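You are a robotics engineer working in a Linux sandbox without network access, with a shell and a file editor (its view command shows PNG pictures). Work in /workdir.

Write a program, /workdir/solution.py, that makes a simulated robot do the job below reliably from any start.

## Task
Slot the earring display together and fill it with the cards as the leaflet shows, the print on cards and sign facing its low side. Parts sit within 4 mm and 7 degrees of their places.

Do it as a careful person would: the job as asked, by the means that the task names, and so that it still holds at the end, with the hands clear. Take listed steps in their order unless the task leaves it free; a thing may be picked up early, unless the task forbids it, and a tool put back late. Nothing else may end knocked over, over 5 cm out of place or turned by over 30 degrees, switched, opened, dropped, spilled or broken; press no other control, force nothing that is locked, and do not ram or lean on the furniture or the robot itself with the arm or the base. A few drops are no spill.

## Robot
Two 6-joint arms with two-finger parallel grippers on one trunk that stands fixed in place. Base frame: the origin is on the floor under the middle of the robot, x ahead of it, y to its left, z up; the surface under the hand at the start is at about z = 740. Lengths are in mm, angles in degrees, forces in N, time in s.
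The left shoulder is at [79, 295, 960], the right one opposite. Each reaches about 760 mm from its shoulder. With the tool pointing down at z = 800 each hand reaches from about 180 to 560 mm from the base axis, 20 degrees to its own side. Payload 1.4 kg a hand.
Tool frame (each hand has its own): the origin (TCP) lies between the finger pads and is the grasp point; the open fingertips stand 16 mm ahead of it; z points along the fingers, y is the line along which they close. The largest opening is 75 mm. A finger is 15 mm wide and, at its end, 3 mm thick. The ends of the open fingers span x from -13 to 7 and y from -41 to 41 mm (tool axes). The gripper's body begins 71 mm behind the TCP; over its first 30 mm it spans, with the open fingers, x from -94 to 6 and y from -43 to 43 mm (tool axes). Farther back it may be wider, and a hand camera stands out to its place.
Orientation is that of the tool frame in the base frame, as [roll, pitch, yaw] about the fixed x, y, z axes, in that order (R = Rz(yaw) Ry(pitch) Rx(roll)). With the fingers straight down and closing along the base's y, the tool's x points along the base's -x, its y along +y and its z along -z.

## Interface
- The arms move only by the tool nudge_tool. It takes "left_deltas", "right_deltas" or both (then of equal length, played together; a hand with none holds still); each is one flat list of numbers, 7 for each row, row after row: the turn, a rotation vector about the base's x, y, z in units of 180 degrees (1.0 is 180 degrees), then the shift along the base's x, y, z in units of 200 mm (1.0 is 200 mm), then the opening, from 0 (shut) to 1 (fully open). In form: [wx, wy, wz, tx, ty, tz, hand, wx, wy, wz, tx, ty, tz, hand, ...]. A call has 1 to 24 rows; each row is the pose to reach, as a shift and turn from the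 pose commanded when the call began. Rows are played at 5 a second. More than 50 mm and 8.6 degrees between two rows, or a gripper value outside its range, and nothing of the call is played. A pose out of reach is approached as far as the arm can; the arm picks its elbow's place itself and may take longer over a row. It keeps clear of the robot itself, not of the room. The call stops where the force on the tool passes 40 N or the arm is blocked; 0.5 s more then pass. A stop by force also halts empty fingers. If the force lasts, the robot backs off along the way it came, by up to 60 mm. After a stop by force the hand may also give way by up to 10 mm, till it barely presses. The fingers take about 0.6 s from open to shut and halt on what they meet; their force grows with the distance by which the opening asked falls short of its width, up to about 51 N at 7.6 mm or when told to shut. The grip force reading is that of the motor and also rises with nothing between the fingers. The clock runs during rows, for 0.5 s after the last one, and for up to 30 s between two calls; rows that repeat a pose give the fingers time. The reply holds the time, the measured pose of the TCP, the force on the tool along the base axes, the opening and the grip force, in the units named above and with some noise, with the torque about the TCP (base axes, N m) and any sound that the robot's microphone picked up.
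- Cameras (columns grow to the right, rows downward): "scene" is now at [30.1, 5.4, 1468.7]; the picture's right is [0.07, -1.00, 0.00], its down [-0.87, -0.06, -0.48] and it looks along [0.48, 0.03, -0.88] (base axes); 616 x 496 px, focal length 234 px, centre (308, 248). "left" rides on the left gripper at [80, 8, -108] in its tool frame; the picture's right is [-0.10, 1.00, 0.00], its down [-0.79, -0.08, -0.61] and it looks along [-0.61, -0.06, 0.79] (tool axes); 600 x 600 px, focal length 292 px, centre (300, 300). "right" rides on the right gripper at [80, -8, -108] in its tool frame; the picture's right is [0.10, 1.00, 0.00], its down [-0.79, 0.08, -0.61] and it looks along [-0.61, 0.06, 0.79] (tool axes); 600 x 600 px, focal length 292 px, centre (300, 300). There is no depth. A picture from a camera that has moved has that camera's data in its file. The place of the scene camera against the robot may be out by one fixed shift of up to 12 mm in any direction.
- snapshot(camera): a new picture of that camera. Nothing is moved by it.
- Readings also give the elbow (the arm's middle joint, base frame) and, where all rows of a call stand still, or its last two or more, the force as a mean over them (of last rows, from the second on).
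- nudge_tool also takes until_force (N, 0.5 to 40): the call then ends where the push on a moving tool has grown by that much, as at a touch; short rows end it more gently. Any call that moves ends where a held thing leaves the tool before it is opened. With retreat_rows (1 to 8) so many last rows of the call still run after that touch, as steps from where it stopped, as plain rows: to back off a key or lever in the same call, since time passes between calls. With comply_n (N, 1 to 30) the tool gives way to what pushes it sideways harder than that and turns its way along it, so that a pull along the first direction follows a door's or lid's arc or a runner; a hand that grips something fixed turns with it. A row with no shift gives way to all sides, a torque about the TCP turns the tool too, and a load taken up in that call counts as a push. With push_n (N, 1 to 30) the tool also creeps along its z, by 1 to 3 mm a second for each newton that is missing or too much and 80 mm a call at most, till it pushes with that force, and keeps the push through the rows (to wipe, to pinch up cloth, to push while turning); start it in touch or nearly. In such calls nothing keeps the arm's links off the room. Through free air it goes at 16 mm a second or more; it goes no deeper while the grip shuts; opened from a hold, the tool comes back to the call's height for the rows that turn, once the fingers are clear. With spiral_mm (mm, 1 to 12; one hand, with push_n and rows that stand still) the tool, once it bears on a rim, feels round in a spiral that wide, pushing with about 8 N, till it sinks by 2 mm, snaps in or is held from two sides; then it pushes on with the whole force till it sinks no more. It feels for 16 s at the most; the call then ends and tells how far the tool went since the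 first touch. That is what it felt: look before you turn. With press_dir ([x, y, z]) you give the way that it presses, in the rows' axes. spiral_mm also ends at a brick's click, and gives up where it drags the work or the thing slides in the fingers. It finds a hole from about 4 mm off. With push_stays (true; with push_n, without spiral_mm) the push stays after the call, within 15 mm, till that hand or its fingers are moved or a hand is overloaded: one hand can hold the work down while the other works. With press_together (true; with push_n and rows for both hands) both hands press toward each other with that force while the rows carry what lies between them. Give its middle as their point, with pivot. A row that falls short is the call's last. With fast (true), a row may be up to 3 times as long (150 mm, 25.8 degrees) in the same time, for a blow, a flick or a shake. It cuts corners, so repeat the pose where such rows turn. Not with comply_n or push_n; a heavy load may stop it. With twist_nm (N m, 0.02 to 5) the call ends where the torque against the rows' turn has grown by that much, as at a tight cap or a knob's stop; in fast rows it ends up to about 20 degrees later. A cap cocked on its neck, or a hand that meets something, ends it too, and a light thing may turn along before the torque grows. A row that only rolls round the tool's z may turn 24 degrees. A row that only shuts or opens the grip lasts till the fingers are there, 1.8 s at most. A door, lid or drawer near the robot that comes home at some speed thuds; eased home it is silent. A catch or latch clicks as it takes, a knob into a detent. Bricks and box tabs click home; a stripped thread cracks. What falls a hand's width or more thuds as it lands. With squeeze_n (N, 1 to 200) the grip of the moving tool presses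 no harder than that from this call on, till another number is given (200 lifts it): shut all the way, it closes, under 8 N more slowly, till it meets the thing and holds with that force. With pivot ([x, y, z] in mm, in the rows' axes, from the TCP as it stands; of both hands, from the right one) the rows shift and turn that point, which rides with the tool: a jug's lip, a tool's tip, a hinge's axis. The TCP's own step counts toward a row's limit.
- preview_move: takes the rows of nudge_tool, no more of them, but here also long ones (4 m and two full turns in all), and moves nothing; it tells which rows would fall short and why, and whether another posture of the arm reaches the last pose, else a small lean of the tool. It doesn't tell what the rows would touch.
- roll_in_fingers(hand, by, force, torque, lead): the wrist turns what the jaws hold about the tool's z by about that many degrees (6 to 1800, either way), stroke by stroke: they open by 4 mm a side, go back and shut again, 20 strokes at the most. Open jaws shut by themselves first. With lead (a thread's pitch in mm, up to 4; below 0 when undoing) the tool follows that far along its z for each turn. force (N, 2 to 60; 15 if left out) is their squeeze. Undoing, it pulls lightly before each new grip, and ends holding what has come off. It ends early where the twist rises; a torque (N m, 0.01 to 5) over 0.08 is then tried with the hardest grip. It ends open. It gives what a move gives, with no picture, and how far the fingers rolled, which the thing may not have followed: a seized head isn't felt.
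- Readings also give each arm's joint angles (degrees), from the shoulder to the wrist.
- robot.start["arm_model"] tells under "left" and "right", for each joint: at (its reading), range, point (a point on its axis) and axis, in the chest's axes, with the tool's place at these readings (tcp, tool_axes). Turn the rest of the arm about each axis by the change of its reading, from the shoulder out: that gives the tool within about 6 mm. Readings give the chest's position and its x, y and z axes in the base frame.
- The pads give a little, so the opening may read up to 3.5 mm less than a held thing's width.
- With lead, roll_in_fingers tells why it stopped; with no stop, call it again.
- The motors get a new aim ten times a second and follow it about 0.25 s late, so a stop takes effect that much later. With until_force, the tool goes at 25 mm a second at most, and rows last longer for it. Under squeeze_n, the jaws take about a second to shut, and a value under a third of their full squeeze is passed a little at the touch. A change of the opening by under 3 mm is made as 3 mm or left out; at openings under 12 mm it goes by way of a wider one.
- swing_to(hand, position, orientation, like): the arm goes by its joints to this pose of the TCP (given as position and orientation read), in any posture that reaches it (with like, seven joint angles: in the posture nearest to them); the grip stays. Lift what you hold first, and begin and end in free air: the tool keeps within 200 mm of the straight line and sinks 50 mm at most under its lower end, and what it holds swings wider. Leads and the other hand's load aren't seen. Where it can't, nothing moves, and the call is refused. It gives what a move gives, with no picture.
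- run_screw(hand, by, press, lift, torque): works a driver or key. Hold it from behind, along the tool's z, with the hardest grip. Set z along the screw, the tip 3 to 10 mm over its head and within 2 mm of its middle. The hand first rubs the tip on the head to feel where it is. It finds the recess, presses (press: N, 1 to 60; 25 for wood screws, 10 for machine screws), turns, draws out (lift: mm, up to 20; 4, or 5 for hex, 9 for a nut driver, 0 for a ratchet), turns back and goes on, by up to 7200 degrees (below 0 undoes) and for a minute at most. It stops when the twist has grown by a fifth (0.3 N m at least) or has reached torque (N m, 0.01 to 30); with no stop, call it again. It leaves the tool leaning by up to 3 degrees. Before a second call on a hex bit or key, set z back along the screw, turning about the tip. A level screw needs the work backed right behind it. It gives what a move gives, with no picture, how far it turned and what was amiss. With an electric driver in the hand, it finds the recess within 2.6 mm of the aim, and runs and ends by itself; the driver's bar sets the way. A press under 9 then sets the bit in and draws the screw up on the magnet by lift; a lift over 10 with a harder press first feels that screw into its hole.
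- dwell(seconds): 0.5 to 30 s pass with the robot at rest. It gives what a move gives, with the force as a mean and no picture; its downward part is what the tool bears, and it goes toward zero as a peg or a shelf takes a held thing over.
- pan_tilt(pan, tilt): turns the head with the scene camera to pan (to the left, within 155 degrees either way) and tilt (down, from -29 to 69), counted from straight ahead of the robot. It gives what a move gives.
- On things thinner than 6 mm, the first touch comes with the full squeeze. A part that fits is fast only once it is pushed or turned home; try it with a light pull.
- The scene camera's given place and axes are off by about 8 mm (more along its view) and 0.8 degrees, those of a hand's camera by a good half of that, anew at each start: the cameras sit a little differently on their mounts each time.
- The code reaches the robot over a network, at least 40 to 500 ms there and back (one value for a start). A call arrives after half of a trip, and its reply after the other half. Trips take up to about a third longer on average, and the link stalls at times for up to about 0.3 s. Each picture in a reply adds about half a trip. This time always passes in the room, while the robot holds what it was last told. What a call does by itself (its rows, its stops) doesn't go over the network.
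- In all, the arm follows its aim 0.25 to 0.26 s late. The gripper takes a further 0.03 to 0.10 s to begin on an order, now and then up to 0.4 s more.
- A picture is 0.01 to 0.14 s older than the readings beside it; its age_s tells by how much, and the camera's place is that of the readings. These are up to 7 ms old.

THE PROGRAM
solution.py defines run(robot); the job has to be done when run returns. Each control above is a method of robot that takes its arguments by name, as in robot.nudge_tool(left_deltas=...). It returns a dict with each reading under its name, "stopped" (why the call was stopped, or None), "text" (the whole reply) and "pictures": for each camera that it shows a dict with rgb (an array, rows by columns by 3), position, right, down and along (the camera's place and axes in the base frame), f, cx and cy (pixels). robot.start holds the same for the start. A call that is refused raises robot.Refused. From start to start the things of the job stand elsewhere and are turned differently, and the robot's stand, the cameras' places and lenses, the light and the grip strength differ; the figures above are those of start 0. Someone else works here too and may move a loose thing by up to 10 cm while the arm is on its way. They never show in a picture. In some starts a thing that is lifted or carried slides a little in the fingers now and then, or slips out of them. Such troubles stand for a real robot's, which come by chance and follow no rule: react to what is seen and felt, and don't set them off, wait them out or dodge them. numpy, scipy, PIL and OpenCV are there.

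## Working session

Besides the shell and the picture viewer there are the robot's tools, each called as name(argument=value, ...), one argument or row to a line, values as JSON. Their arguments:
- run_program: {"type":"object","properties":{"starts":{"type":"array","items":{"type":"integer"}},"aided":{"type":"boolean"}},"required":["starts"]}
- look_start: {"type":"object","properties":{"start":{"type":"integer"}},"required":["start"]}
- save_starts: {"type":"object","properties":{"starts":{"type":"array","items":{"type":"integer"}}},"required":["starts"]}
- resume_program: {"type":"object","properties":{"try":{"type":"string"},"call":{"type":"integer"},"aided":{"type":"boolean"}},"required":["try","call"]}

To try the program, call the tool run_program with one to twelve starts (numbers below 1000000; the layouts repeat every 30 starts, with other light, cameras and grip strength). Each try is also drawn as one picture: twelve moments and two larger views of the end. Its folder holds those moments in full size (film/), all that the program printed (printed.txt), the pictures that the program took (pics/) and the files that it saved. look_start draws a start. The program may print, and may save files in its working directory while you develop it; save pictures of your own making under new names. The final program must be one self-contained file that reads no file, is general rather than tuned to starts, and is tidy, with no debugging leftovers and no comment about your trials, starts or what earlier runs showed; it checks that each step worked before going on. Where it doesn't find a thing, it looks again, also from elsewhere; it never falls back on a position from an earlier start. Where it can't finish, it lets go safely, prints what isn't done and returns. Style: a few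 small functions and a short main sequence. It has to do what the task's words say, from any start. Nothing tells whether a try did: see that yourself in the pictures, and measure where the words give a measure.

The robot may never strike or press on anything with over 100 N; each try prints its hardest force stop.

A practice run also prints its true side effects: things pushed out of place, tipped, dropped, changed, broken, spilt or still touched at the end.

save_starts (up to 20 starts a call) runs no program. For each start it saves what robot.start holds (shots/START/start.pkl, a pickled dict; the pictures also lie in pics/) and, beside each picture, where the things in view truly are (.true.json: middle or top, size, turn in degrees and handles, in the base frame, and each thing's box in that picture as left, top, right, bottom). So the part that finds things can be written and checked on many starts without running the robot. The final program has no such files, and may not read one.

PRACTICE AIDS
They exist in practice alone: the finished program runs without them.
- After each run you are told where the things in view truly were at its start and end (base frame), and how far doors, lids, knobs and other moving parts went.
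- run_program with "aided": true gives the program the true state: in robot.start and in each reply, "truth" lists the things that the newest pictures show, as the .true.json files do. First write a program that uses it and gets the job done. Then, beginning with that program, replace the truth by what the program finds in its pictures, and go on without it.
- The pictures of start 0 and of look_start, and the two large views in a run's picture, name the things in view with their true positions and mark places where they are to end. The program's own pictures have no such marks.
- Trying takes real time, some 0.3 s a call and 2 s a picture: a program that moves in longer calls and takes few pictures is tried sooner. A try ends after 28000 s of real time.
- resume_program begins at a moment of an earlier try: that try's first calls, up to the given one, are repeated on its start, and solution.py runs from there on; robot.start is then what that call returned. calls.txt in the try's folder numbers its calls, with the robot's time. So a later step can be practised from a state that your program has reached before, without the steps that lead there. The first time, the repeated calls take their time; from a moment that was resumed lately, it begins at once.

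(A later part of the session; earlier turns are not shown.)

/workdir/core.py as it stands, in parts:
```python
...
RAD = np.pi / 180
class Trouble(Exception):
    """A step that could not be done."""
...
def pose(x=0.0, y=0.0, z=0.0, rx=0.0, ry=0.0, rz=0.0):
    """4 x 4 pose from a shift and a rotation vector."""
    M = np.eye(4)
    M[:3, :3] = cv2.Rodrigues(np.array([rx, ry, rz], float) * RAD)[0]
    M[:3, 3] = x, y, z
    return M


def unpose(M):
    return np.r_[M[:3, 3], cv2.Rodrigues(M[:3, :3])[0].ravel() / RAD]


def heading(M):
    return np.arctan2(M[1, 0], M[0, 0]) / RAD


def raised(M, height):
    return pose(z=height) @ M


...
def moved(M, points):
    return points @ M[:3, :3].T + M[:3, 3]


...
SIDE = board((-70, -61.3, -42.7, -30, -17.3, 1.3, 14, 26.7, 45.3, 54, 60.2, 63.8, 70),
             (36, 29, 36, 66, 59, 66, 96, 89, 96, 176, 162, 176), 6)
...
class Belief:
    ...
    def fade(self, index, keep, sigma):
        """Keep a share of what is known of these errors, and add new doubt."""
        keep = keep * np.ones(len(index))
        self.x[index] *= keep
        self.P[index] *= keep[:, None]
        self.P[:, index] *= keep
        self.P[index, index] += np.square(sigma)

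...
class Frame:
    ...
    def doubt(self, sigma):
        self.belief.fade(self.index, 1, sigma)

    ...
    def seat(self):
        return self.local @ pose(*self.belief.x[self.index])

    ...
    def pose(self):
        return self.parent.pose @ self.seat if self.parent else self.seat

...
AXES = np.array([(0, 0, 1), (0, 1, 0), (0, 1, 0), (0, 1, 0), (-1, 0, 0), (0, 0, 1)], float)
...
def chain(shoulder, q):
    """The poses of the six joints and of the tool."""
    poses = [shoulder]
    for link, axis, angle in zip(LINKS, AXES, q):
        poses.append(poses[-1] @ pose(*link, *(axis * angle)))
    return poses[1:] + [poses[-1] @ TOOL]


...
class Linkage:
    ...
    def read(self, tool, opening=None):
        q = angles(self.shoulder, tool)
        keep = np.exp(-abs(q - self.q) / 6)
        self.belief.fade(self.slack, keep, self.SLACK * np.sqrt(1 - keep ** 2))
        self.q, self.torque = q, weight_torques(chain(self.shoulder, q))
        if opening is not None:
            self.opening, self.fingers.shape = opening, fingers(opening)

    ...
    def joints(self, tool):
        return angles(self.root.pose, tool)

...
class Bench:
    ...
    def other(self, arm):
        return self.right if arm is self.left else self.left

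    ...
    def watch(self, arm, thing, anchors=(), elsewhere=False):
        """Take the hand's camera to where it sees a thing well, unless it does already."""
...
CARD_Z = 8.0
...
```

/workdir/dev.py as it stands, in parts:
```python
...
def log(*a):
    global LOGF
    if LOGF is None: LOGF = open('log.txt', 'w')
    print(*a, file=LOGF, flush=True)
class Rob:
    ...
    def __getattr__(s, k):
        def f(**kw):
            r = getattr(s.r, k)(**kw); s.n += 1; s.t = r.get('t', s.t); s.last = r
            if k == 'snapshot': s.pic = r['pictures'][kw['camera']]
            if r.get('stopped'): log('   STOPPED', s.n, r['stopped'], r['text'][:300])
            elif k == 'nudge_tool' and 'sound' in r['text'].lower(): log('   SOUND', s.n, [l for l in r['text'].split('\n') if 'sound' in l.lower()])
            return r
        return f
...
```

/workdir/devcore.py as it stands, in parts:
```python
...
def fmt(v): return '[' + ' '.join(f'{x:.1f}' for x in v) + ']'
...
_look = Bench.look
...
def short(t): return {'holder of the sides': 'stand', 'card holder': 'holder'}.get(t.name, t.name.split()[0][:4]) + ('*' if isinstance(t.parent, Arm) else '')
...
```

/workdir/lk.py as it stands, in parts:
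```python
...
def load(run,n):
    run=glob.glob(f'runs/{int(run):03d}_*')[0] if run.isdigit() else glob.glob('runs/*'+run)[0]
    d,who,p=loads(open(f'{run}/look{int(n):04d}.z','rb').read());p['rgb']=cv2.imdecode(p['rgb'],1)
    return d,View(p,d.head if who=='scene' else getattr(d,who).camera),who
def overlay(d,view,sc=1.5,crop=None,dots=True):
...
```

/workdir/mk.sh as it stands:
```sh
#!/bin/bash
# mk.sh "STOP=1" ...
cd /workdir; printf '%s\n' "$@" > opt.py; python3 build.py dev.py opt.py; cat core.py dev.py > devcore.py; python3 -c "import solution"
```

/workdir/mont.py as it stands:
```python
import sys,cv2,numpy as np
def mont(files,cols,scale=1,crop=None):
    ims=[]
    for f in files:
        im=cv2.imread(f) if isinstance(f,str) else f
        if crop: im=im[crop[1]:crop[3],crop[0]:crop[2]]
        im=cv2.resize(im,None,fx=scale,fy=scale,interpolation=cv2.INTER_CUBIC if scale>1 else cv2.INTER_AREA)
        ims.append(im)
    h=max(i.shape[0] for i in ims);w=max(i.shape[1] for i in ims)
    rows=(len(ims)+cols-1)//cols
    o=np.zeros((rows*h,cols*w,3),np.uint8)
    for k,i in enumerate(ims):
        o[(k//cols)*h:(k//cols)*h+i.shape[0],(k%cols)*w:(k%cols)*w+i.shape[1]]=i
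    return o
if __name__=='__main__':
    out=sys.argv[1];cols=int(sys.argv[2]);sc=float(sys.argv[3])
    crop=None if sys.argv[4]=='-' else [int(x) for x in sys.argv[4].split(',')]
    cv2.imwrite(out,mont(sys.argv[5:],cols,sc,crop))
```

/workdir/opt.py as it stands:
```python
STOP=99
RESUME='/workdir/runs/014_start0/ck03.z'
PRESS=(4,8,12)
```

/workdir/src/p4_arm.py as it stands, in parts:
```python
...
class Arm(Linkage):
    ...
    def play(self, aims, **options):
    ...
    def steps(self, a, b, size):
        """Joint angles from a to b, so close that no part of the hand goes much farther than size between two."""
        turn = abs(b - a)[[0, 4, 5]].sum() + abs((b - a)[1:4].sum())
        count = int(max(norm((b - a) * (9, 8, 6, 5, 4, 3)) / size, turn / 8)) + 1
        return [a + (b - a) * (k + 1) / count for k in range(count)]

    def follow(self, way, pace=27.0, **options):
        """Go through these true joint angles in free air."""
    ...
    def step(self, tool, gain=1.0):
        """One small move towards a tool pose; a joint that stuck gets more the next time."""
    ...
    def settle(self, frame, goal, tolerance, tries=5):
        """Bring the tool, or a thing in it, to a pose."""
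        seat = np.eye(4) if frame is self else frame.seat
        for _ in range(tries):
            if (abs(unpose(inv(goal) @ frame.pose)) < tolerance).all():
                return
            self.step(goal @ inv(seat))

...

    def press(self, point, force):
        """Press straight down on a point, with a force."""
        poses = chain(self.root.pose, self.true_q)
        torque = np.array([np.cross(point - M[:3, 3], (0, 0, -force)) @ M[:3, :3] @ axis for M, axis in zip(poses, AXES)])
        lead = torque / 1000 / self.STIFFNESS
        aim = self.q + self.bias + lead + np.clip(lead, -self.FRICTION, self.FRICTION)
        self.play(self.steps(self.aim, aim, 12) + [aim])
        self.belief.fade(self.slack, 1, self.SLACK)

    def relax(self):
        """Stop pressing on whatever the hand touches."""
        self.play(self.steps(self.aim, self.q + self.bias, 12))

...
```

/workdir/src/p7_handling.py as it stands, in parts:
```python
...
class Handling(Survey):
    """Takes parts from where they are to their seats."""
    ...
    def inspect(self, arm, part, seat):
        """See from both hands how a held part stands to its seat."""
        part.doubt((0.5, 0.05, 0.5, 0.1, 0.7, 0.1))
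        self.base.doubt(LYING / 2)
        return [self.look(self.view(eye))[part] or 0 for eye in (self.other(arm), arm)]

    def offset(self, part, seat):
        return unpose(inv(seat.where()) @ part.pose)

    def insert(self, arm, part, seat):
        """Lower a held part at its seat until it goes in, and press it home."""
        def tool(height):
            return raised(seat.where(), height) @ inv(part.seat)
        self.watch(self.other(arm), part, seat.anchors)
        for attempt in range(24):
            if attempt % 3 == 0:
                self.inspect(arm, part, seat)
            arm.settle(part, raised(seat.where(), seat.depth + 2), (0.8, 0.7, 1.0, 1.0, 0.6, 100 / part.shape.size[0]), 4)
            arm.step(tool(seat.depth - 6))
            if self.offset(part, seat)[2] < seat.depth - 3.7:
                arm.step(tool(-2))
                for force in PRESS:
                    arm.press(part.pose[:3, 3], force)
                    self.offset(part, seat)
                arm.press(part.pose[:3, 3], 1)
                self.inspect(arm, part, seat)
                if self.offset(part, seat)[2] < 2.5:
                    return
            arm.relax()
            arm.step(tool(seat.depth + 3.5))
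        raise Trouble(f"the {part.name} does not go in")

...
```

```bash
cd /workdir && cut -c1-170 runs/015_start0/log.txt
```

```text
STEP 3 side 2 call 153 t 0 real 0 cpu 0
 153 t0 plan side right [22.0 0.0 88.0] tilt39 flip0 lean0
 156 t334 go right n2 q[-5.5 14.5 115.1 14.7 -14.4 18.5] err[0.2 -0.1 -0.0 -0.2 -0.4 0.1] bias[-0.1 0.0 -0.2 -0.1 -0.2 -0.2]
 157 t334 look right stand79 side53 sign69
 159 t338 look right stand73 side50 sign71
 160 t340 settle right [-0.1 -0.4 0.9 -0.1 0.2 -0.1]
 163 t344 settle right [0.3 -0.4 0.3 0.1 -0.1 -0.2]
 164 t345 close_on side True w5.4 off[-0.0 0.0 0.5 0.0 0.1 0.0]
 167 t356 go right n3 q[39.0 6.7 126.8 31.1 -35.3 63.8] err[-0.1 0.3 0.1 0.0 0.4 0.0] bias[-0.0 -0.1 -0.3 -0.1 -0.4 -0.2]
 170 t366 go left n3 q[-28.4 26.2 98.6 24.4 -39.1 15.3] err[-0.0 -0.1 0.1 -0.1 -0.5 0.4] bias[-0.1 0.0 -0.2 0.2 0.1 -0.1]
 171 t366 look left stand82 base44 side*0 side69 sign78
 172 t366 look right stand80 base77 side*48 sign53 side55
 172 t366 offset [-2.6 1.9 23.1 0.0 -0.9 -0.1] F[0.2 0.1 -0.1] lead[-0.3 0.6 0.3 -0.6 -0.0 -0.2]
 172 t366 inspect off[-2.6 1.9 23.1 0.0 -0.9 -0.1] sd[0.6 0.2 0.4 0.1 0.4 0.1]
 176 t373 settle right [0.6 1.9 1.6 0.3 -0.1 0.1]
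 177 t374 offset [3.9 2.3 16.5 0.1 -1.2 -0.0] F[-2.8 0.3 11.8] lead[-0.2 2.9 1.8 -1.7 0.7 0.4]
 183 t383 settle right [1.9 2.2 2.1 0.3 -0.4 0.1]
 184 t384 offset [2.7 1.5 16.6 0.2 -0.9 0.2] F[-4.1 1.9 13.0] lead[-0.2 2.5 1.7 -1.4 2.4 0.5]
 187 t388 settle right [0.5 -0.6 0.2 -0.2 -0.1 -0.2]
 188 t390 offset [1.2 -0.5 11.4 -0.4 -0.1 0.0] F[-0.3 -0.7 3.1] lead[-0.1 0.8 1.1 -1.6 1.1 0.1]
 191 t392 look left stand80 base57 side*39 side70 sign76
 192 t392 look right stand77 base76 side*47 sign58 side55
 192 t392 offset [-1.5 -0.4 12.3 -0.4 1.3 0.1] F[0.8 -0.3 -3.2] lead[-0.1 -1.2 -0.4 0.7 0.5 0.2]
 192 t392 inspect off[-1.5 -0.4 12.3 -0.4 1.3 0.1] sd[0.3 0.1 0.2 0.1 0.1 0.1]
 196 t399 settle right [0.4 -0.5 0.0 -0.2 0.1 0.2]
 197 t401 offset [0.3 0.6 13.9 -0.0 -0.3 0.5] F[-1.3 -1.5 5.8] lead[0.0 1.5 0.8 -1.2 0.1 0.7]
 202 t407 settle right [0.1 -0.2 -0.4 -0.0 0.1 -0.1]
 203 t409 offset [0.0 -1.3 10.2 -0.3 -0.0 0.3] F[-2.0 0.3 3.0] lead[0.0 1.0 0.4 -0.9 0.4 0.1]
 205 t412 offset [-0.6 -1.0 1.0 -0.4 0.1 0.3] F[-1.4 0.2 5.3] lead[-0.0 1.4 1.0 1.0 1.1 0.1]
 206 t413 offset [-1.5 -1.1 0.3 -0.5 0.2 0.5] F[-0.2 -0.7 8.4] lead[-0.1 2.1 1.6 2.0 2.1 0.1]
 207 t414 offset [-2.4 -1.4 0.1 -0.5 0.5 0.5] F[-0.2 0.3 12.1] lead[0.1 3.0 2.3 2.6 2.9 0.1]
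 209 t416 look left stand82 base59 side*60 side68 sign77
 210 t416 look right stand73 base74 side*46 sign50 side60
 210 t416 offset [-1.1 -0.3 -0.3 -0.6 -0.1 0.1] F[-1.8 -0.2 2.4] lead[-0.4 0.4 0.5 0.1 1.0 -0.2]
 210 t416 inspect off[-1.1 -0.3 -0.3 -0.6 -0.1 0.1] sd[0.3 0.1 0.2 0.1 0.1 0.1]
 210 t416 offset [-1.1 -0.3 -0.3 -0.6 -0.1 0.1] F[-1.8 -0.2 2.4] lead[-0.4 0.4 0.5 0.1 1.0 -0.2]
 214 t423 look left stand82 base55 side65 side69 sign78
 215 t423 look right stand75 base80 side51 sign58 side51
 215 t423 offset [-0.0 0.2 -0.3 -0.6 -0.1 -0.1]
STEP 4 rail 1 call 215 t 423.3 real 142 cpu 3
 215 t423 plan rail left [0.0 0.0 20.0] tilt0 flip0 lean0
 215 t423 plan rail left [0.0 0.0 20.0] tilt0 flip0 lean0
 218 t434 go left n1 q[-10.1 19.8 128.6 32.8 -0.3 -73.1] err[0.1 -0.2 -0.1 0.1 -0.1 -0.0] bias[-0.1 0.1 -0.2 0.1 0.2 -0.1]
 219 t434 look left holder93 rail77 rail77 base55 rail89
 221 t437 look left holder93 rail82 rail77 rail90
 223 t440 settle left [0.1 -0.1 -0.3 -0.4 -0.0 0.1]
 226 t444 settle left [0.0 0.3 -0.8 -0.1 0.0 -0.1]
 227 t446 close_on rail True w17.3 off[0.0 0.0 -0.8 0.0 -0.0 0.0]
 230 t460 go right n3 q[-55.0 -8.0 98.0 72.0 0.0 0.0] err[-0.0 -0.5 -0.1 -0.1 -0.6 -0.0] bias[-0.1 0.1 -0.2 0.0 -0.0 -0.3]
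 232 t469 go left n3 q[-56.0 44.2 72.2 64.1 -1.2 63.6] err[0.1 0.2 0.2 -0.0 -0.1 -0.0] bias[-0.1 0.1 -0.3 0.1 0.2 -0.1]
 235 t480 go right n1 q[0.2 26.5 86.6 63.8 47.4 -75.8] err[-0.2 0.1 -0.0 -0.2 -0.7 0.1] bias[0.0 0.1 -0.2 0.1 0.3 -0.3]
 236 t480 look right holder68 base71 rail63 rail66 rail*73 side60 side57
 237 t480 look left stand84 base79 rail*74 side61 side69 sign79
 237 t480 offset [-2.4 1.8 21.7 0.0 0.1 0.0] F[0.4 1.0 0.7] lead[-0.1 0.5 0.5 -0.3 0.4 -0.2]
 237 t480 inspect off[-2.4 1.8 21.7 0.0 0.1 0.0] sd[0.3 0.1 0.3 0.3 0.1 0.1]
 241 t487 settle left [1.1 2.2 0.2 0.5 -0.1 -0.1]
 242 t489 offset [0.7 1.1 5.9 0.4 -0.1 -0.0] F[-0.2 -0.5 0.3] lead[0.1 0.9 0.1 0.0 -0.6 0.0]
 244 t491 offset [-0.5 -0.9 -1.3 -0.3 0.2 0.0] F[0.0 3.3 2.6] lead[0.0 1.0 0.8 -0.4 -1.0 0.0]
 245 t493 offset [0.5 -1.4 -3.2 -0.4 -0.1 -0.0] F[-1.7 1.8 8.2] lead[-0.1 2.8 1.3 -0.8 -1.6 -0.0]
 246 t494 offset [1.0 -1.6 -4.0 -0.5 -0.1 -0.0] F[-0.9 2.1 12.6] lead[-0.1 3.9 2.2 -1.7 -2.7 0.1]
 248 t496 look right holder69 base71 rail71 rail65 rail*70 side0 side60
 249 t496 look left stand81 base83 rail*79 side48 side56 sign56
 249 t496 offset [0.0 -0.4 -0.7 -0.1 -0.4 -0.3] F[1.7 -1.3 5.5] lead[-0.2 0.8 0.7 -0.6 -0.4 -0.2]
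 249 t496 inspect off[0.0 -0.4 -0.7 -0.1 -0.4 -0.3] sd[0.3 0.1 0.3 0.3 0.1 0.1]
 249 t496 offset [0.0 -0.4 -0.7 -0.1 -0.4 -0.3] F[1.7 -1.3 5.5] lead[-0.2 0.8 0.7 -0.6 -0.4 -0.2]
 253 t502 look right holder68 base71 rail69 rail67 rail71 side0 side61
 254 t502 look left stand84 base73 rail79 side34 side52 sign78
 254 t502 offset [-0.6 -0.7 -0.9 -0.4 -0.1 -0.3]
STEP 5 rail 2 call 254 t 502.0 real 243 cpu 8
 254 t502 plan rail left [0.0 0.0 20.0] tilt-15 flip1 lean0
 254 t502 plan rail left [0.0 0.0 20.0] tilt-15 flip1 lean0
 257 t515 go left n3 q[3.3 52.2 73.4 40.9 -1.9 7.4] err[-0.2 -0.1 -0.2 0.1 0.3 -0.5] bias[-0.0 0.1 -0.3 0.2 0.0 0.2]
 258 t515 look left holder85 rail86
 260 t517 look left holder90 rail83
 263 t522 settle left [-0.4 0.2 -0.8 0.1 0.2 0.1]
 268 t528 settle left [1.6 -0.3 -0.5 0.1 0.5 -0.0]
 269 t530 close_on rail True w17.3 off[-1.9 0.0 -0.1 -0.0 0.5 0.0]
 272 t543 go left n3 q[-48.6 48.2 58.2 69.9 -14.9 70.0] err[0.2 -0.0 0.4 -0.0 0.1 0.0] bias[0.1 0.2 -0.5 0.2 -0.1 0.3]
 274 t546 look right holder69 base73 rail64 rail70 rail*71 side0 side58
 275 t546 look left stand84 base87 rail82 rail*78 side41 side66 sign68
 275 t546 offset [-1.3 2.0 22.2 -0.1 -0.2 -0.3] F[-1.0 0.6 0.4] lead[-0.2 0.5 0.7 -0.4 0.2 -0.5]
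 275 t546 inspect off[-1.3 2.0 22.2 -0.1 -0.2 -0.3] sd[0.3 0.1 0.2 0.3 0.1 0.1]
 279 t553 settle left [-0.4 1.4 1.0 0.2 0.1 -0.1]
 280 t555 offset [0.3 1.6 7.5 0.4 -0.2 -0.1] F[0.0 0.6 3.7] lead[-0.2 0.8 1.0 -0.6 -0.2 -0.5]
 284 t560 settle left [-0.6 0.5 -0.4 -0.0 0.1 0.1]
 285 t561 offset [0.6 0.8 7.2 0.2 -0.1 -0.1] F[0.0 -0.1 3.1] lead[-0.2 0.8 0.9 -0.6 -0.0 -0.6]
 291 t569 settle left [0.5 -0.7 -1.2 -0.1 -0.1 -0.1]
 292 t570 offset [-1.7 -0.1 8.1 -0.0 0.4 0.1] F[-0.4 0.1 1.0] lead[-0.1 0.8 0.8 -1.1 0.7 -0.4]
 295 t573 look right holder74 base72 rail70 rail70 rail*69 side0 side54
 296 t573 look left stand83 base89 rail82 rail*78 side36 sign80 side82
 296 t573 offset [0.4 0.1 9.9 -0.4 -1.3 -0.0] F[-1.5 1.0 -3.1] lead[-0.2 -1.1 -0.0 0.3 0.2 -0.1]
 296 t573 inspect off[0.4 0.1 9.9 -0.4 -1.3 -0.0] sd[0.2 0.1 0.2 0.2 0.1 0.1]
 300 t579 settle left [0.4 -0.2 -0.0 -0.1 -0.0 -0.1]
 301 t581 offset [-3.1 -0.1 6.7 0.0 1.2 0.0] F[0.1 -0.4 1.3] lead[-0.1 0.6 0.8 -1.1 0.8 -0.1]
 303 t583 offset [-1.4 -1.0 -2.5 -0.2 0.7 -0.0] F[-0.4 -0.2 5.1] lead[-0.0 1.6 1.2 -0.1 -0.2 -0.1]
 304 t585 offset [-0.6 -1.5 -4.1 -0.5 0.6 -0.2] F[-0.2 1.2 8.3] lead[-0.0 2.8 2.0 0.1 -0.2 -0.1]
 305 t586 offset [1.0 -2.1 -4.9 -0.6 0.7 -0.3] F[-1.1 0.5 14.1] lead[0.0 4.3 2.5 0.3 -0.4 0.1]
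 307 t588 look right holder73 base72 rail70 rail52 rail*73 side55 side53
 308 t588 look left stand83 base71 rail67 rail*72 side31 side0 sign79
 308 t588 offset [0.6 -0.0 -0.3 -0.5 -0.2 -0.5] F[-0.1 0.7 2.4] lead[-0.2 0.8 0.9 -0.5 0.2 -0.1]
 308 t588 inspect off[0.6 -0.0 -0.3 -0.5 -0.2 -0.5] sd[0.4 0.1 0.2 0.2 0.1 0.1]
 308 t588 offset [0.6 -0.0 -0.3 -0.5 -0.2 -0.5] F[-0.1 0.7 2.4] lead[-0.2 0.8 0.9 -0.5 0.2 -0.1]
 312 t594 look right holder75 base70 rail71 rail53 rail73 side59 side55
 313 t594 look left stand81 base76 rail67 rail77 side35 sign78 side32
 313 t594 offset [0.3 0.0 -0.5 -0.7 0.1 -0.5]
STEP 6 rail 3 call 313 t 594.4 real 384 cpu 12
 313 t594 plan rail left [-30.0 0.0 20.0] tilt-15 flip0 lean0
 313 t594 plan rail left [-30.0 0.0 20.0] tilt-15 flip0 lean0
 316 t607 go left n3 q[14.8 37.9 105.6 52.5 -3.6 -15.5] err[0.0 -0.1 0.0 0.0 -0.1 -0.1] bias[-0.0 0.1 -0.4 0.1 -0.0 0.1]
 317 t607 look left holder80 rail86
 319 t610 look left holder79 rail86
 324 t616 settle left [0.2 0.2 -0.5 0.1 -0.1 0.0]
 329 t624 settle left [-1.7 -0.4 -2.4 -0.0 -0.2 0.0]
 330 t625 close_on rail True w17.6 off[-2.3 0.0 -1.9 0.0 0.2 0.0]
 333 t635 go right n1 q[-55.0 -8.0 98.0 72.0 0.0 0.0] err[0.0 0.1 -0.4 -0.3 0.7 -0.3] bias[0.0 0.1 -0.1 0.2 0.0 -0.0]
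 335 t643 go left n3 q[-40.6 52.7 49.2 76.5 -15.6 -101.8] err[0.1 0.5 -0.8 0.5 0.5 0.5] bias[-0.0 -0.2 -0.0 -0.1 -0.2 -0.1]
 338 t658 go right n3 q[44.8 -30.0 135.5 35.3 9.6 -2.8] err[-0.1 -0.1 0.1 0.2 0.0 -0.0] bias[0.1 0.1 -0.2 0.0 0.0 -0.0]
 339 t658 look right holder71 base71 rail69 rail*75 rail51 side52 side61
 340 t658 look left base75 stand77 rail71 rail79 rail*77 side47 side68 sign0
 340 t658 offset [-0.3 0.9 19.6 0.0 -0.1 0.3] F[-4.0 3.0 -1.3] lead[-0.1 0.4 -0.1 -0.4 -0.2 -0.3]
 340 t658 inspect off[-0.3 0.9 19.6 0.0 -0.1 0.3] sd[0.1 0.1 0.3 0.3 0.1 0.1]
 341 t661 settle left [-0.3 0.6 -0.3 0.1 -0.1 0.1]
 342 t662 offset [0.1 0.5 5.9 -0.1 -0.2 0.0] F[0.2 0.0 1.7] lead[-0.2 0.3 0.9 -0.7 0.2 0.2]
 344 t665 offset [0.9 -0.7 -1.6 -0.2 -0.9 -0.1] F[2.2 -0.1 5.1] lead[-0.1 1.9 0.8 0.7 1.6 -0.0]
 345 t666 offset [0.4 -0.8 -3.3 -0.3 -0.8 -0.1] F[2.0 -1.1 9.4] lead[-0.2 3.2 1.7 0.9 2.8 -0.1]
 346 t668 offset [0.6 -2.0 -4.4 -0.5 -0.7 -0.1] F[-2.6 2.3 11.5] lead[-0.1 4.8 2.3 1.2 4.1 0.0]
 348 t670 look right holder72 base75 rail45 rail*70 rail55 side55 side63
 349 t670 look left base74 stand61 rail65 rail72 rail*79 side69 sign0
 349 t670 offset [0.9 0.1 -0.0 -0.1 -0.8 -0.0] F[2.9 -2.3 3.4] lead[-0.1 0.8 0.9 -0.1 0.8 0.1]
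 349 t670 inspect off[0.9 0.1 -0.0 -0.1 -0.8 -0.0] sd[0.1 0.1 0.3 0.2 0.1 0.1]
 349 t670 offset [0.9 0.1 -0.0 -0.1 -0.8 -0.0] F[2.9 -2.3 3.4] lead[-0.1 0.8 0.9 -0.1 0.8 0.1]
 353 t677 look right holder71 base74 rail42 rail69 rail59 side55 side64
 354 t677 look left base70 stand77 rail75 rail60 rail77 side48 side70 sign0
 354 t677 offset [0.7 0.1 1.1 0.1 -0.8 0.0]
STEP 7 red card 1 call 354 t 676.9 real 505 cpu 16
 354 t677 plan red card left [0.0 0.0 58.5] tilt30 flip1 lean3
 357 t691 go right n3 q[-55.0 -8.0 98.0 72.0 0.0 0.0] err[-0.2 0.6 -0.3 -0.0 0.2 -0.0] bias[0.1 -0.1 -0.0 -0.0 -0.1 0.0]
 359 t700 go left n3 q[-3.4 73.0 32.8 79.1 -30.0 -77.5] err[-0.0 0.4 -0.6 0.2 0.4 -0.2] bias[-0.1 -0.4 0.3 -0.1 -0.3 -0.1]
 360 t700 look left holder65 base79 rail0 side39
 362 t702 look left holder73 base84 rail0
 364 t706 settle left [0.2 -0.2 0.1 0.3 0.2 0.2]
 369 t713 settle left [-1.3 1.8 2.8 -0.3 0.1 -0.2]
 370 t714 close_on red card True w0.8 off[-0.4 -0.0 3.2 0.0 0.1 0.0]
 373 t725 go left n3 q[-40.4 56.9 43.2 74.6 -31.2 -102.8] err[-0.3 -0.6 0.7 -0.6 -0.2 0.4] bias[-0.1 -0.1 -0.1 0.2 -0.2 -0.2]
 377 t741 go right n3 q[47.0 -38.8 147.3 24.3 -19.3 17.9] err[-0.1 0.3 -0.2 0.4 -0.1 0.3] bias[0.2 -0.2 0.1 -0.2 -0.1 -0.1]
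 378 t741 look right holder68 base0 stand63 rail69 rail34 rail0 side0 side37 sign34 red*79
 379 t741 look left stand74 base0 rail0 rail0 rail0 side0 sign37 red*54
 379 t741 offset [5.4 -3.8 19.9 -0.5 -0.1 -0.4] F[1.0 -1.3 -0.7] lead[0.1 -1.0 1.0 -1.2 0.4 -0.0]
 379 t741 inspect off[5.4 -3.8 19.9 -0.5 -0.1 -0.4] sd[0.5 0.3 0.4 0.5 0.4 0.3]
 382 t747 settle left [0.2 -0.3 -0.7 -0.3 -0.0 0.0]
 383 t748 offset [0.7 2.5 9.5 0.6 -0.2 0.0] F[1.6 -2.4 1.8] lead[0.2 -0.4 1.1 -0.8 0.8 0.4]
 389 t756 settle left [-0.1 -0.5 -1.0 -0.2 -0.0 0.1]
 390 t758 offset [1.4 0.0 8.7 0.1 -0.6 0.0] F[1.7 -0.8 2.8] lead[-0.0 1.2 0.4 -0.4 1.2 0.5]
 393 t761 settle left [0.3 0.4 0.7 0.1 -0.2 0.0]
 394 t763 offset [0.8 1.1 8.3 0.4 -0.5 0.1] F[1.3 0.6 4.2] lead[-0.2 1.4 0.1 0.0 1.2 0.4]
 397 t766 look right holder59 base65 stand72 rail54 rail49 rail41 side45 side49 sign44 red*74
 398 t766 look left stand75 base47 rail49 rail53 rail55 side63 sign54 red*68
 398 t766 offset [-3.3 3.6 15.1 0.1 -0.7 0.7] F[-2.8 1.9 -0.3] lead[-0.1 0.8 -0.6 0.4 0.6 0.2]
 398 t766 inspect off[-3.3 3.6 15.1 0.1 -0.7 0.7] sd[0.4 0.2 0.4 0.5 0.4 0.3]
 402 t772 settle left [-0.3 -3.6 -2.4 -0.9 0.1 0.3]
 403 t774 offset [0.4 -3.7 8.4 -0.8 -0.7 0.1] F[-1.8 2.0 1.6] lead[-0.2 1.0 0.2 -1.2 1.3 0.2]
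 409 t782 settle left [0.3 -0.7 2.9 -0.1 0.1 0.0]
 410 t784 offset [0.8 1.2 7.3 0.2 -0.3 0.0] F[2.3 -1.5 2.3] lead[0.1 0.8 0.7 -0.5 0.1 0.4]
 416 t791 settle left [0.6 -0.5 1.0 0.0 -0.1 -0.2]
 417 t793 offset [0.4 -0.3 5.4 -0.3 -0.1 0.2] F[1.4 0.5 2.0] lead[0.0 0.4 0.9 -0.9 0.3 -0.1]
 419 t796 offset [-0.8 -2.6 -4.5 -1.0 -0.3 0.5] F[-0.8 1.0 3.2] lead[-0.1 1.3 0.8 0.8 2.3 0.1]
 420 t797 offset [-2.2 -3.3 -6.9 -1.3 0.3 0.5] F[-1.4 1.4 7.6] lead[-0.1 3.1 2.2 1.1 5.2 -0.1]
 421 t799 offset [-2.0 -4.5 -8.4 -1.7 0.7 0.4] F[-4.0 2.5 12.3] lead[-0.0 4.5 3.3 1.4 8.1 0.0]
 423 t800 look right holder55 base66 stand75 rail49 rail34 rail48 side48 side51 sign46 red*73
 424 t800 look left base70 stand71 rail62 rail62 rail42 side69 sign52 red*80
 424 t800 offset [-0.4 -0.4 -2.7 -1.3 -0.3 0.2] F[-1.6 2.0 2.4] lead[-0.1 0.6 1.3 -0.1 1.3 0.0]
 424 t800 inspect off[-0.4 -0.4 -2.7 -1.3 -0.3 0.2] sd[0.5 0.2 0.4 0.4 0.5 0.3]
 424 t800 offset [-0.4 -0.4 -2.7 -1.3 -0.3 0.2] F[-1.6 2.0 2.4] lead[-0.1 0.6 1.3 -0.1 1.3 0.0]
 428 t807 look right holder55 base66 stand76 rail48 rail34 rail51 side54 side50 sign52 red79
 429 t807 look left stand73 base66 rail66 rail59 rail53 side68 sign64 red68
 429 t807 offset [-0.1 -0.7 -3.1 0.0 0.5 0.1]
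Traceback (most recent call last):
  File "solution.py", line 1449, in run
    steps[k][1](*steps[k][2]); k += 1
    ~~~~~~~~~~~^^^^^^^^^^^^^^
  File "solution.py", line 1351, in set_card
    self.fit_in(card, Seat(lambda: rail.pose @ pose(x, 0, CARD_Z), 18 - CARD_Z, [rail, self.base]))
    ~~~~~~~~~~~^^^^^^^^^^^^^^^^^^^^^^^^^^^^^^^^^^^^^^^^^^^^^^^^^^^^^^^^^^^^^^^^^^^^^^^^^^^^^^^^^^^^
  File "solution.py", line 1176, in fit_in
    raise Trouble(f"the {part.name} does not sit right")
<run_path>.Trouble: the red card does not sit right
```

View /workdir/runs/015_start0/film.png

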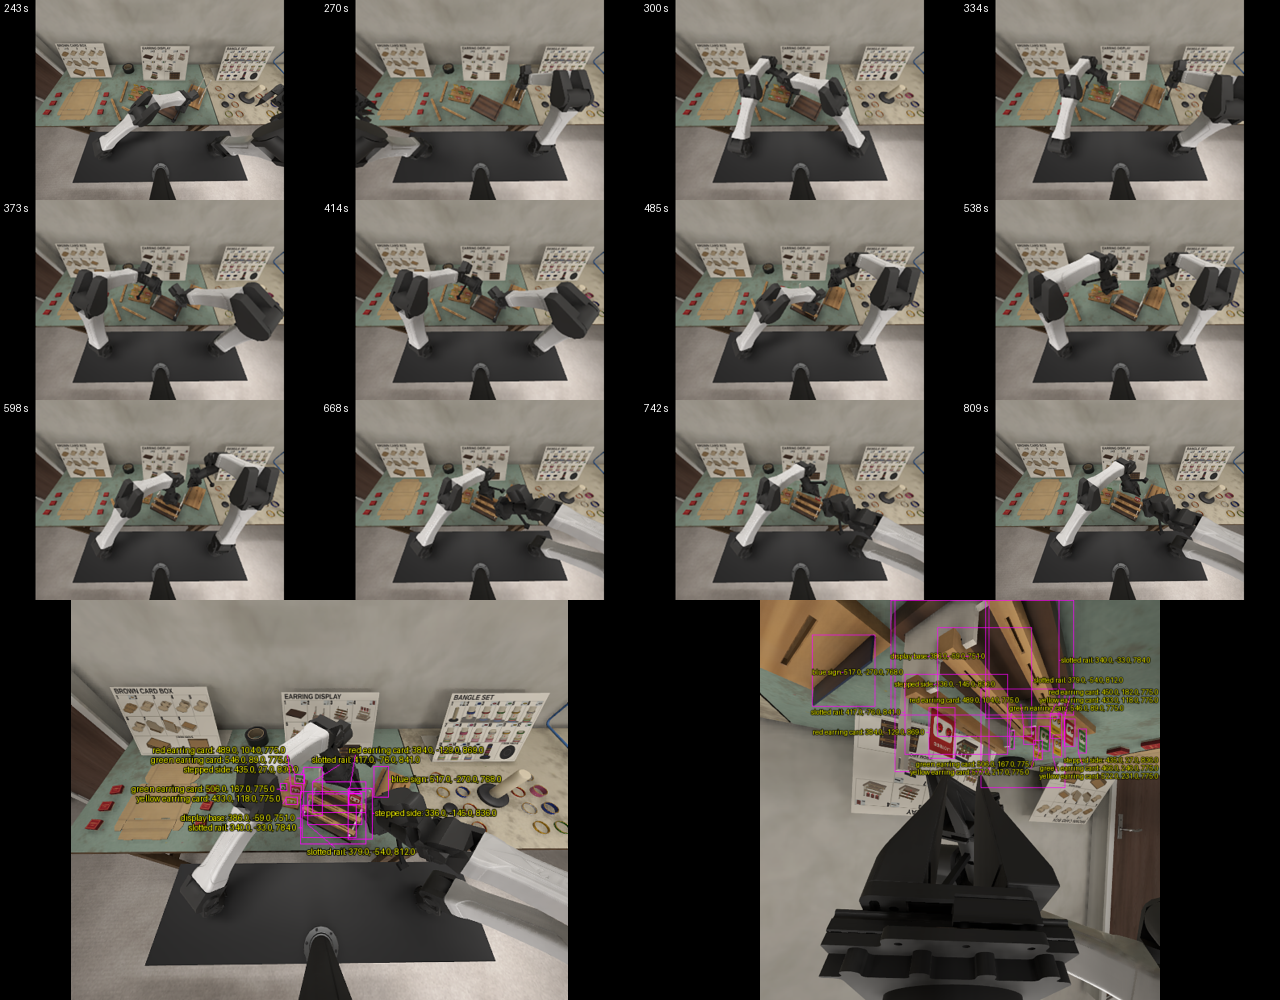

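```bash
cd /workdir && python3 lk.py 015_start0 353 354 428 429 -s1.3
```

```text
353 right holder69 base74 rail42 rail65 rail57 side54 side64 yell0 red50 gree65 yell0 gree35 red48 gree39 red40 yell35
354 left base68 stand76 rail71 rail56 rail73 side48 side70 sign0
428 right holder53 base66 stand71 rail48 rail34 rail51 side54 side49 sign50 yell39 red78 gree31 yell44 gree54 red36 gree49 red58 yell49
429 left stand71 base65 rail63 rail57 rail51 side68 sign61 red64
```

View /workdir/v/a.png

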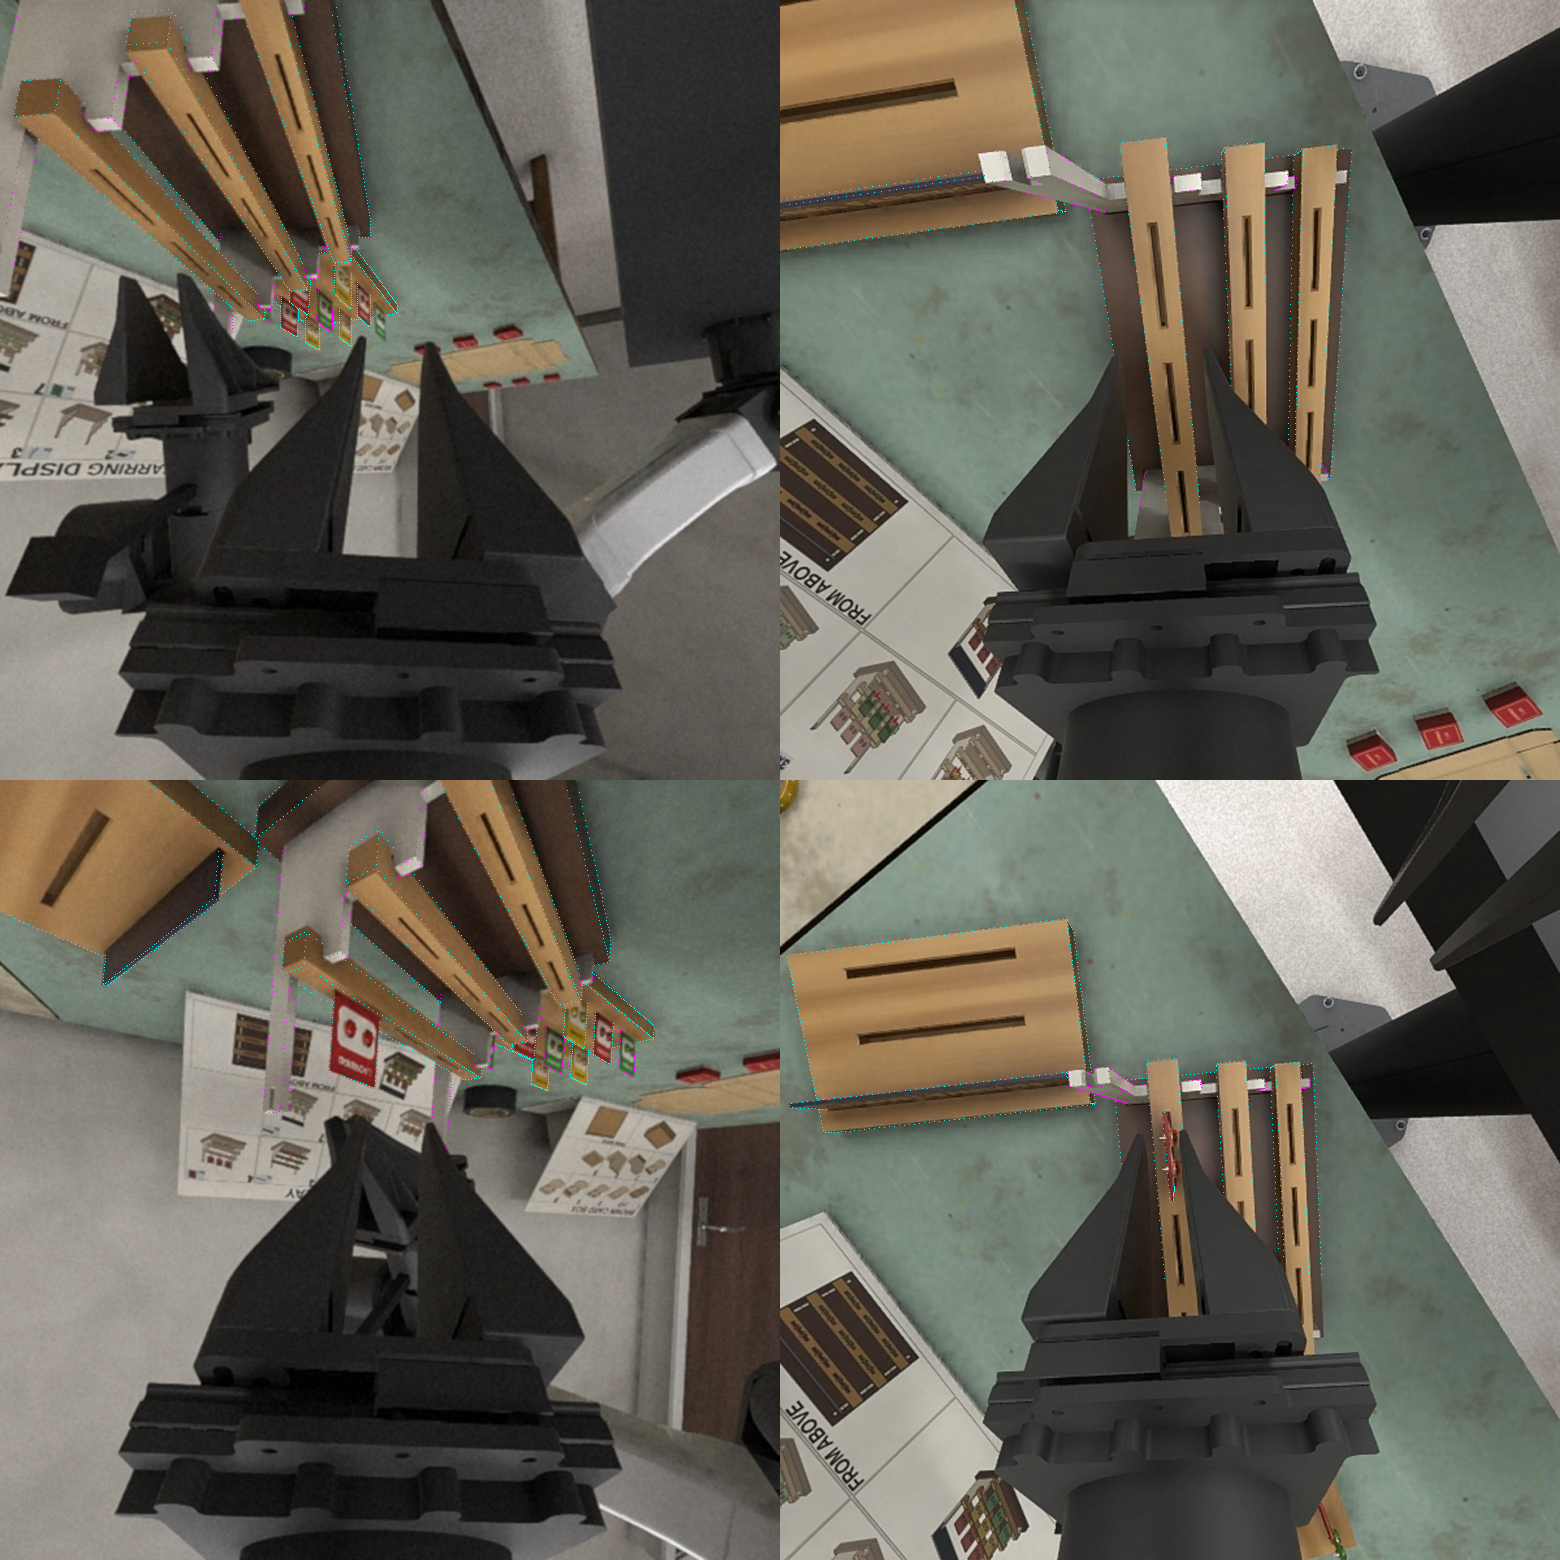

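```bash
cd /workdir && cat > x.py <<'E'
from lk import *
d,v,who=load('015_start0',428)
def show(d):
    for t in d.sides+d.rails+[c for c in d.cards if c.parent is not d.holder]: print(t.name,fmt(unpose(inv(d.base.pose)@t.pose@(pose(rz=-90) if t.shape is SIDE else np.eye(4)))))
show(d)
d2,v2,_=load('015_start0',429)
for t in d.sides+d.rails+[c for c in d.cards if c.parent is not d.holder]: t.doubt((1.5,1.5,2,2,2,1))
for a in d.arms: d.belief.fade(a.slack,1,a.SLACK*3)
v2.camera=d.left.camera
for vv in (v,v2,v,v2):
    r=devcore._look(d,vv);print(' '.join(f'{short(t)}{q*100:.0f}' for t,q in r.items() if q is not None))
show(d)
im=overlay(d,v,3,(moved(d.base.pose,np.array([100,10,90.])),200))
cv2.imwrite('v/a.png',im)
E
python3 x.py
```

```text
side [-99.8 0.2 7.2 0.2 -0.2 -0.0]
side [100.2 0.2 7.3 0.1 -0.8 -0.0]
rail [-0.1 -51.9 32.9 -0.6 0.2 -0.3]
rail [0.1 -7.8 62.7 -0.5 -0.1 -0.2]
rail [0.2 36.1 93.8 0.5 -0.8 0.1]
red card [61.3 35.9 100.2 -0.6 -1.2 0.4]
holder64 base66 stand73 rail74 rail66 rail70 side65 side54 sign40 yell38 red81 gree0 yell40 gree50 red48 gree52 red50 yell52
stand73 base63 rail74 rail67 rail71 side69 sign62 red63
holder58 base66 stand72 rail74 rail66 rail69 side64 side54 sign46 yell38 red79 gree30 yell42 gree51 red47 gree51 red53 yell52
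stand71 base65 rail74 rail67 rail74 side70 sign63 red66
side [-100.2 -0.1 7.7 0.3 1.3 -0.1]
side [100.2 -0.4 6.9 -0.0 -0.5 0.3]
rail [0.5 -52.2 34.9 -0.1 1.7 -0.1]
rail [-0.0 -8.2 63.6 0.3 -0.5 0.1]
rail [0.3 35.6 92.2 0.6 0.2 -0.0]
red card [62.6 34.7 99.5 0.5 -0.2 -0.4]
```

View /workdir/v/a.png

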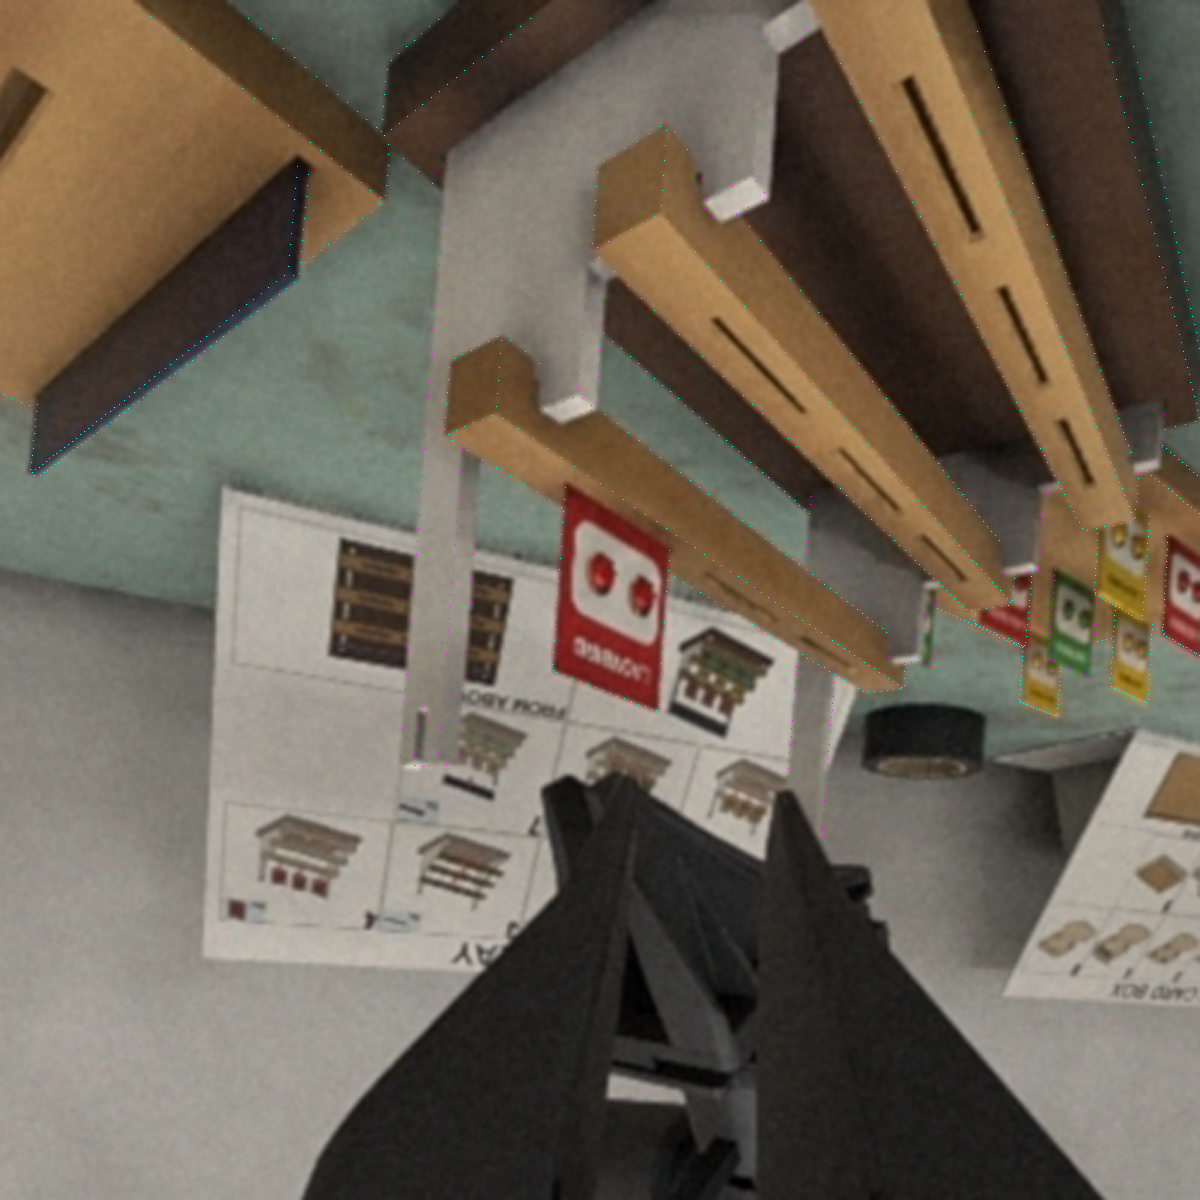

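```bash
cd /workdir
python3 - <<'E'
import re
s=open('src/p4_arm.py').read()
a=s.index('    def press(self');b=s.index('    def relax')
s=s[:a]+'''    def press(self, point, *forces):
        """Push on a point with these forces, one after the other."""
        poses = chain(self.root.pose, self.true_q)
        levers = np.array([np.cross(M[:3, :3] @ axis, point - M[:3, 3]) for M, axis in zip(poses, AXES)])
        aims = [self.aim]
        for force in forces:
            lead = levers @ force / 1000 / self.STIFFNESS
            aims += self.steps(aims[-1], self.q + self.bias + lead + np.clip(lead, -self.FRICTION, self.FRICTION), 16)
        self.play(aims[1:] + aims[-1:])
        self.belief.fade(self.slack, 1, self.SLACK / 2)

'''+s[b:]
open('src/p4_arm.py','w').write(s)
s=open('src/p7_handling.py').read()
s=s.replace("arm.press(part.pose[:3, 3], force)","arm.press(part.pose[:3, 3], (0, 0, -force))").replace("arm.press(part.pose[:3, 3], 1)","arm.press(part.pose[:3, 3], (0, 0, -1))")
open('src/p7_handling.py','w').write(s)
s=open('dev.py').read()
s=s.replace("""elif k == 'nudge_tool' and 'sound' in r['text'].lower(): log('   SOUND', s.n, [l for l in r['text'].split('\\n') if 'sound' in l.lower()])""",
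"""elif k == 'nudge_tool':
                odd = [l for l in r['text'].split('\\n') if l.strip() and not l.startswith(('left_', 'right_', 't:', 'chest', 'head pan'))]
                key = ''.join(c for c in str(odd) if not c.isdigit())
                if key != getattr(Rob, 'key', None): log('   TEXT', s.n, odd)
                Rob.key = key""")
open('dev.py','w').write(s)
E
cat > e3.py <<'E'
def trial_insert(self, arm, part, seat):
    def tool(height, dx=0, dy=0): return seat.where() @ pose(dx, dy, height) @ inv(part.seat)
    self.watch(self.other(arm), part, seat.anchors)
    rng = np.random.default_rng(1)
    for k in range(10):
        if k % 2 == 0:
            for t in self.sides + self.rails:
                if t.parent is self.base: t.doubt((0.3, 0.3, 0.5, 0.7, 0.3, 0.1))
            self.inspect(arm, part, seat)
        dx, dy = 2.2 * np.cos(k * 2.4), 2.2 * np.sin(k * 2.4)
        log('TRIAL', k, fmt((dx, dy)))
        arm.settle(part, seat.where() @ pose(dx, dy, seat.depth + 2), 1.2, 2)
        arm.step(tool(seat.depth - 4, dx, dy))
        for amp in (1.0, 1.6, 2.2, 2.8, 3.4):
            off = self.offset(part, seat)
            if off[2] < 2.5: break
            a0 = np.arctan2(-off[1], -off[0]) / RAD + heading(seat.where())
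            ring = [(amp * np.cos(a * RAD), amp * np.sin(a * RAD), -2.5) for a in a0 + np.arange(0, 400, 45)]
            arm.press(part.pose[:3, 3], (0, 0, -2.5), *ring, (0, 0, -2.5))
        self.offset(part, seat)
        arm.relax()
        arm.follow([arm.joints(raised(arm.pose, h)) for h in np.linspace(2, seat.depth + 5 - self.offset(part, seat)[2], 3)], pace=8)
    raise Trouble('trials over')
Handling.insert = trial_insert
E
./mk.sh "STOP=99" "RESUME='/workdir/runs/015_start0/ck07.z'" "$(cat e3.py)" && echo ok
```

```text
ok
```

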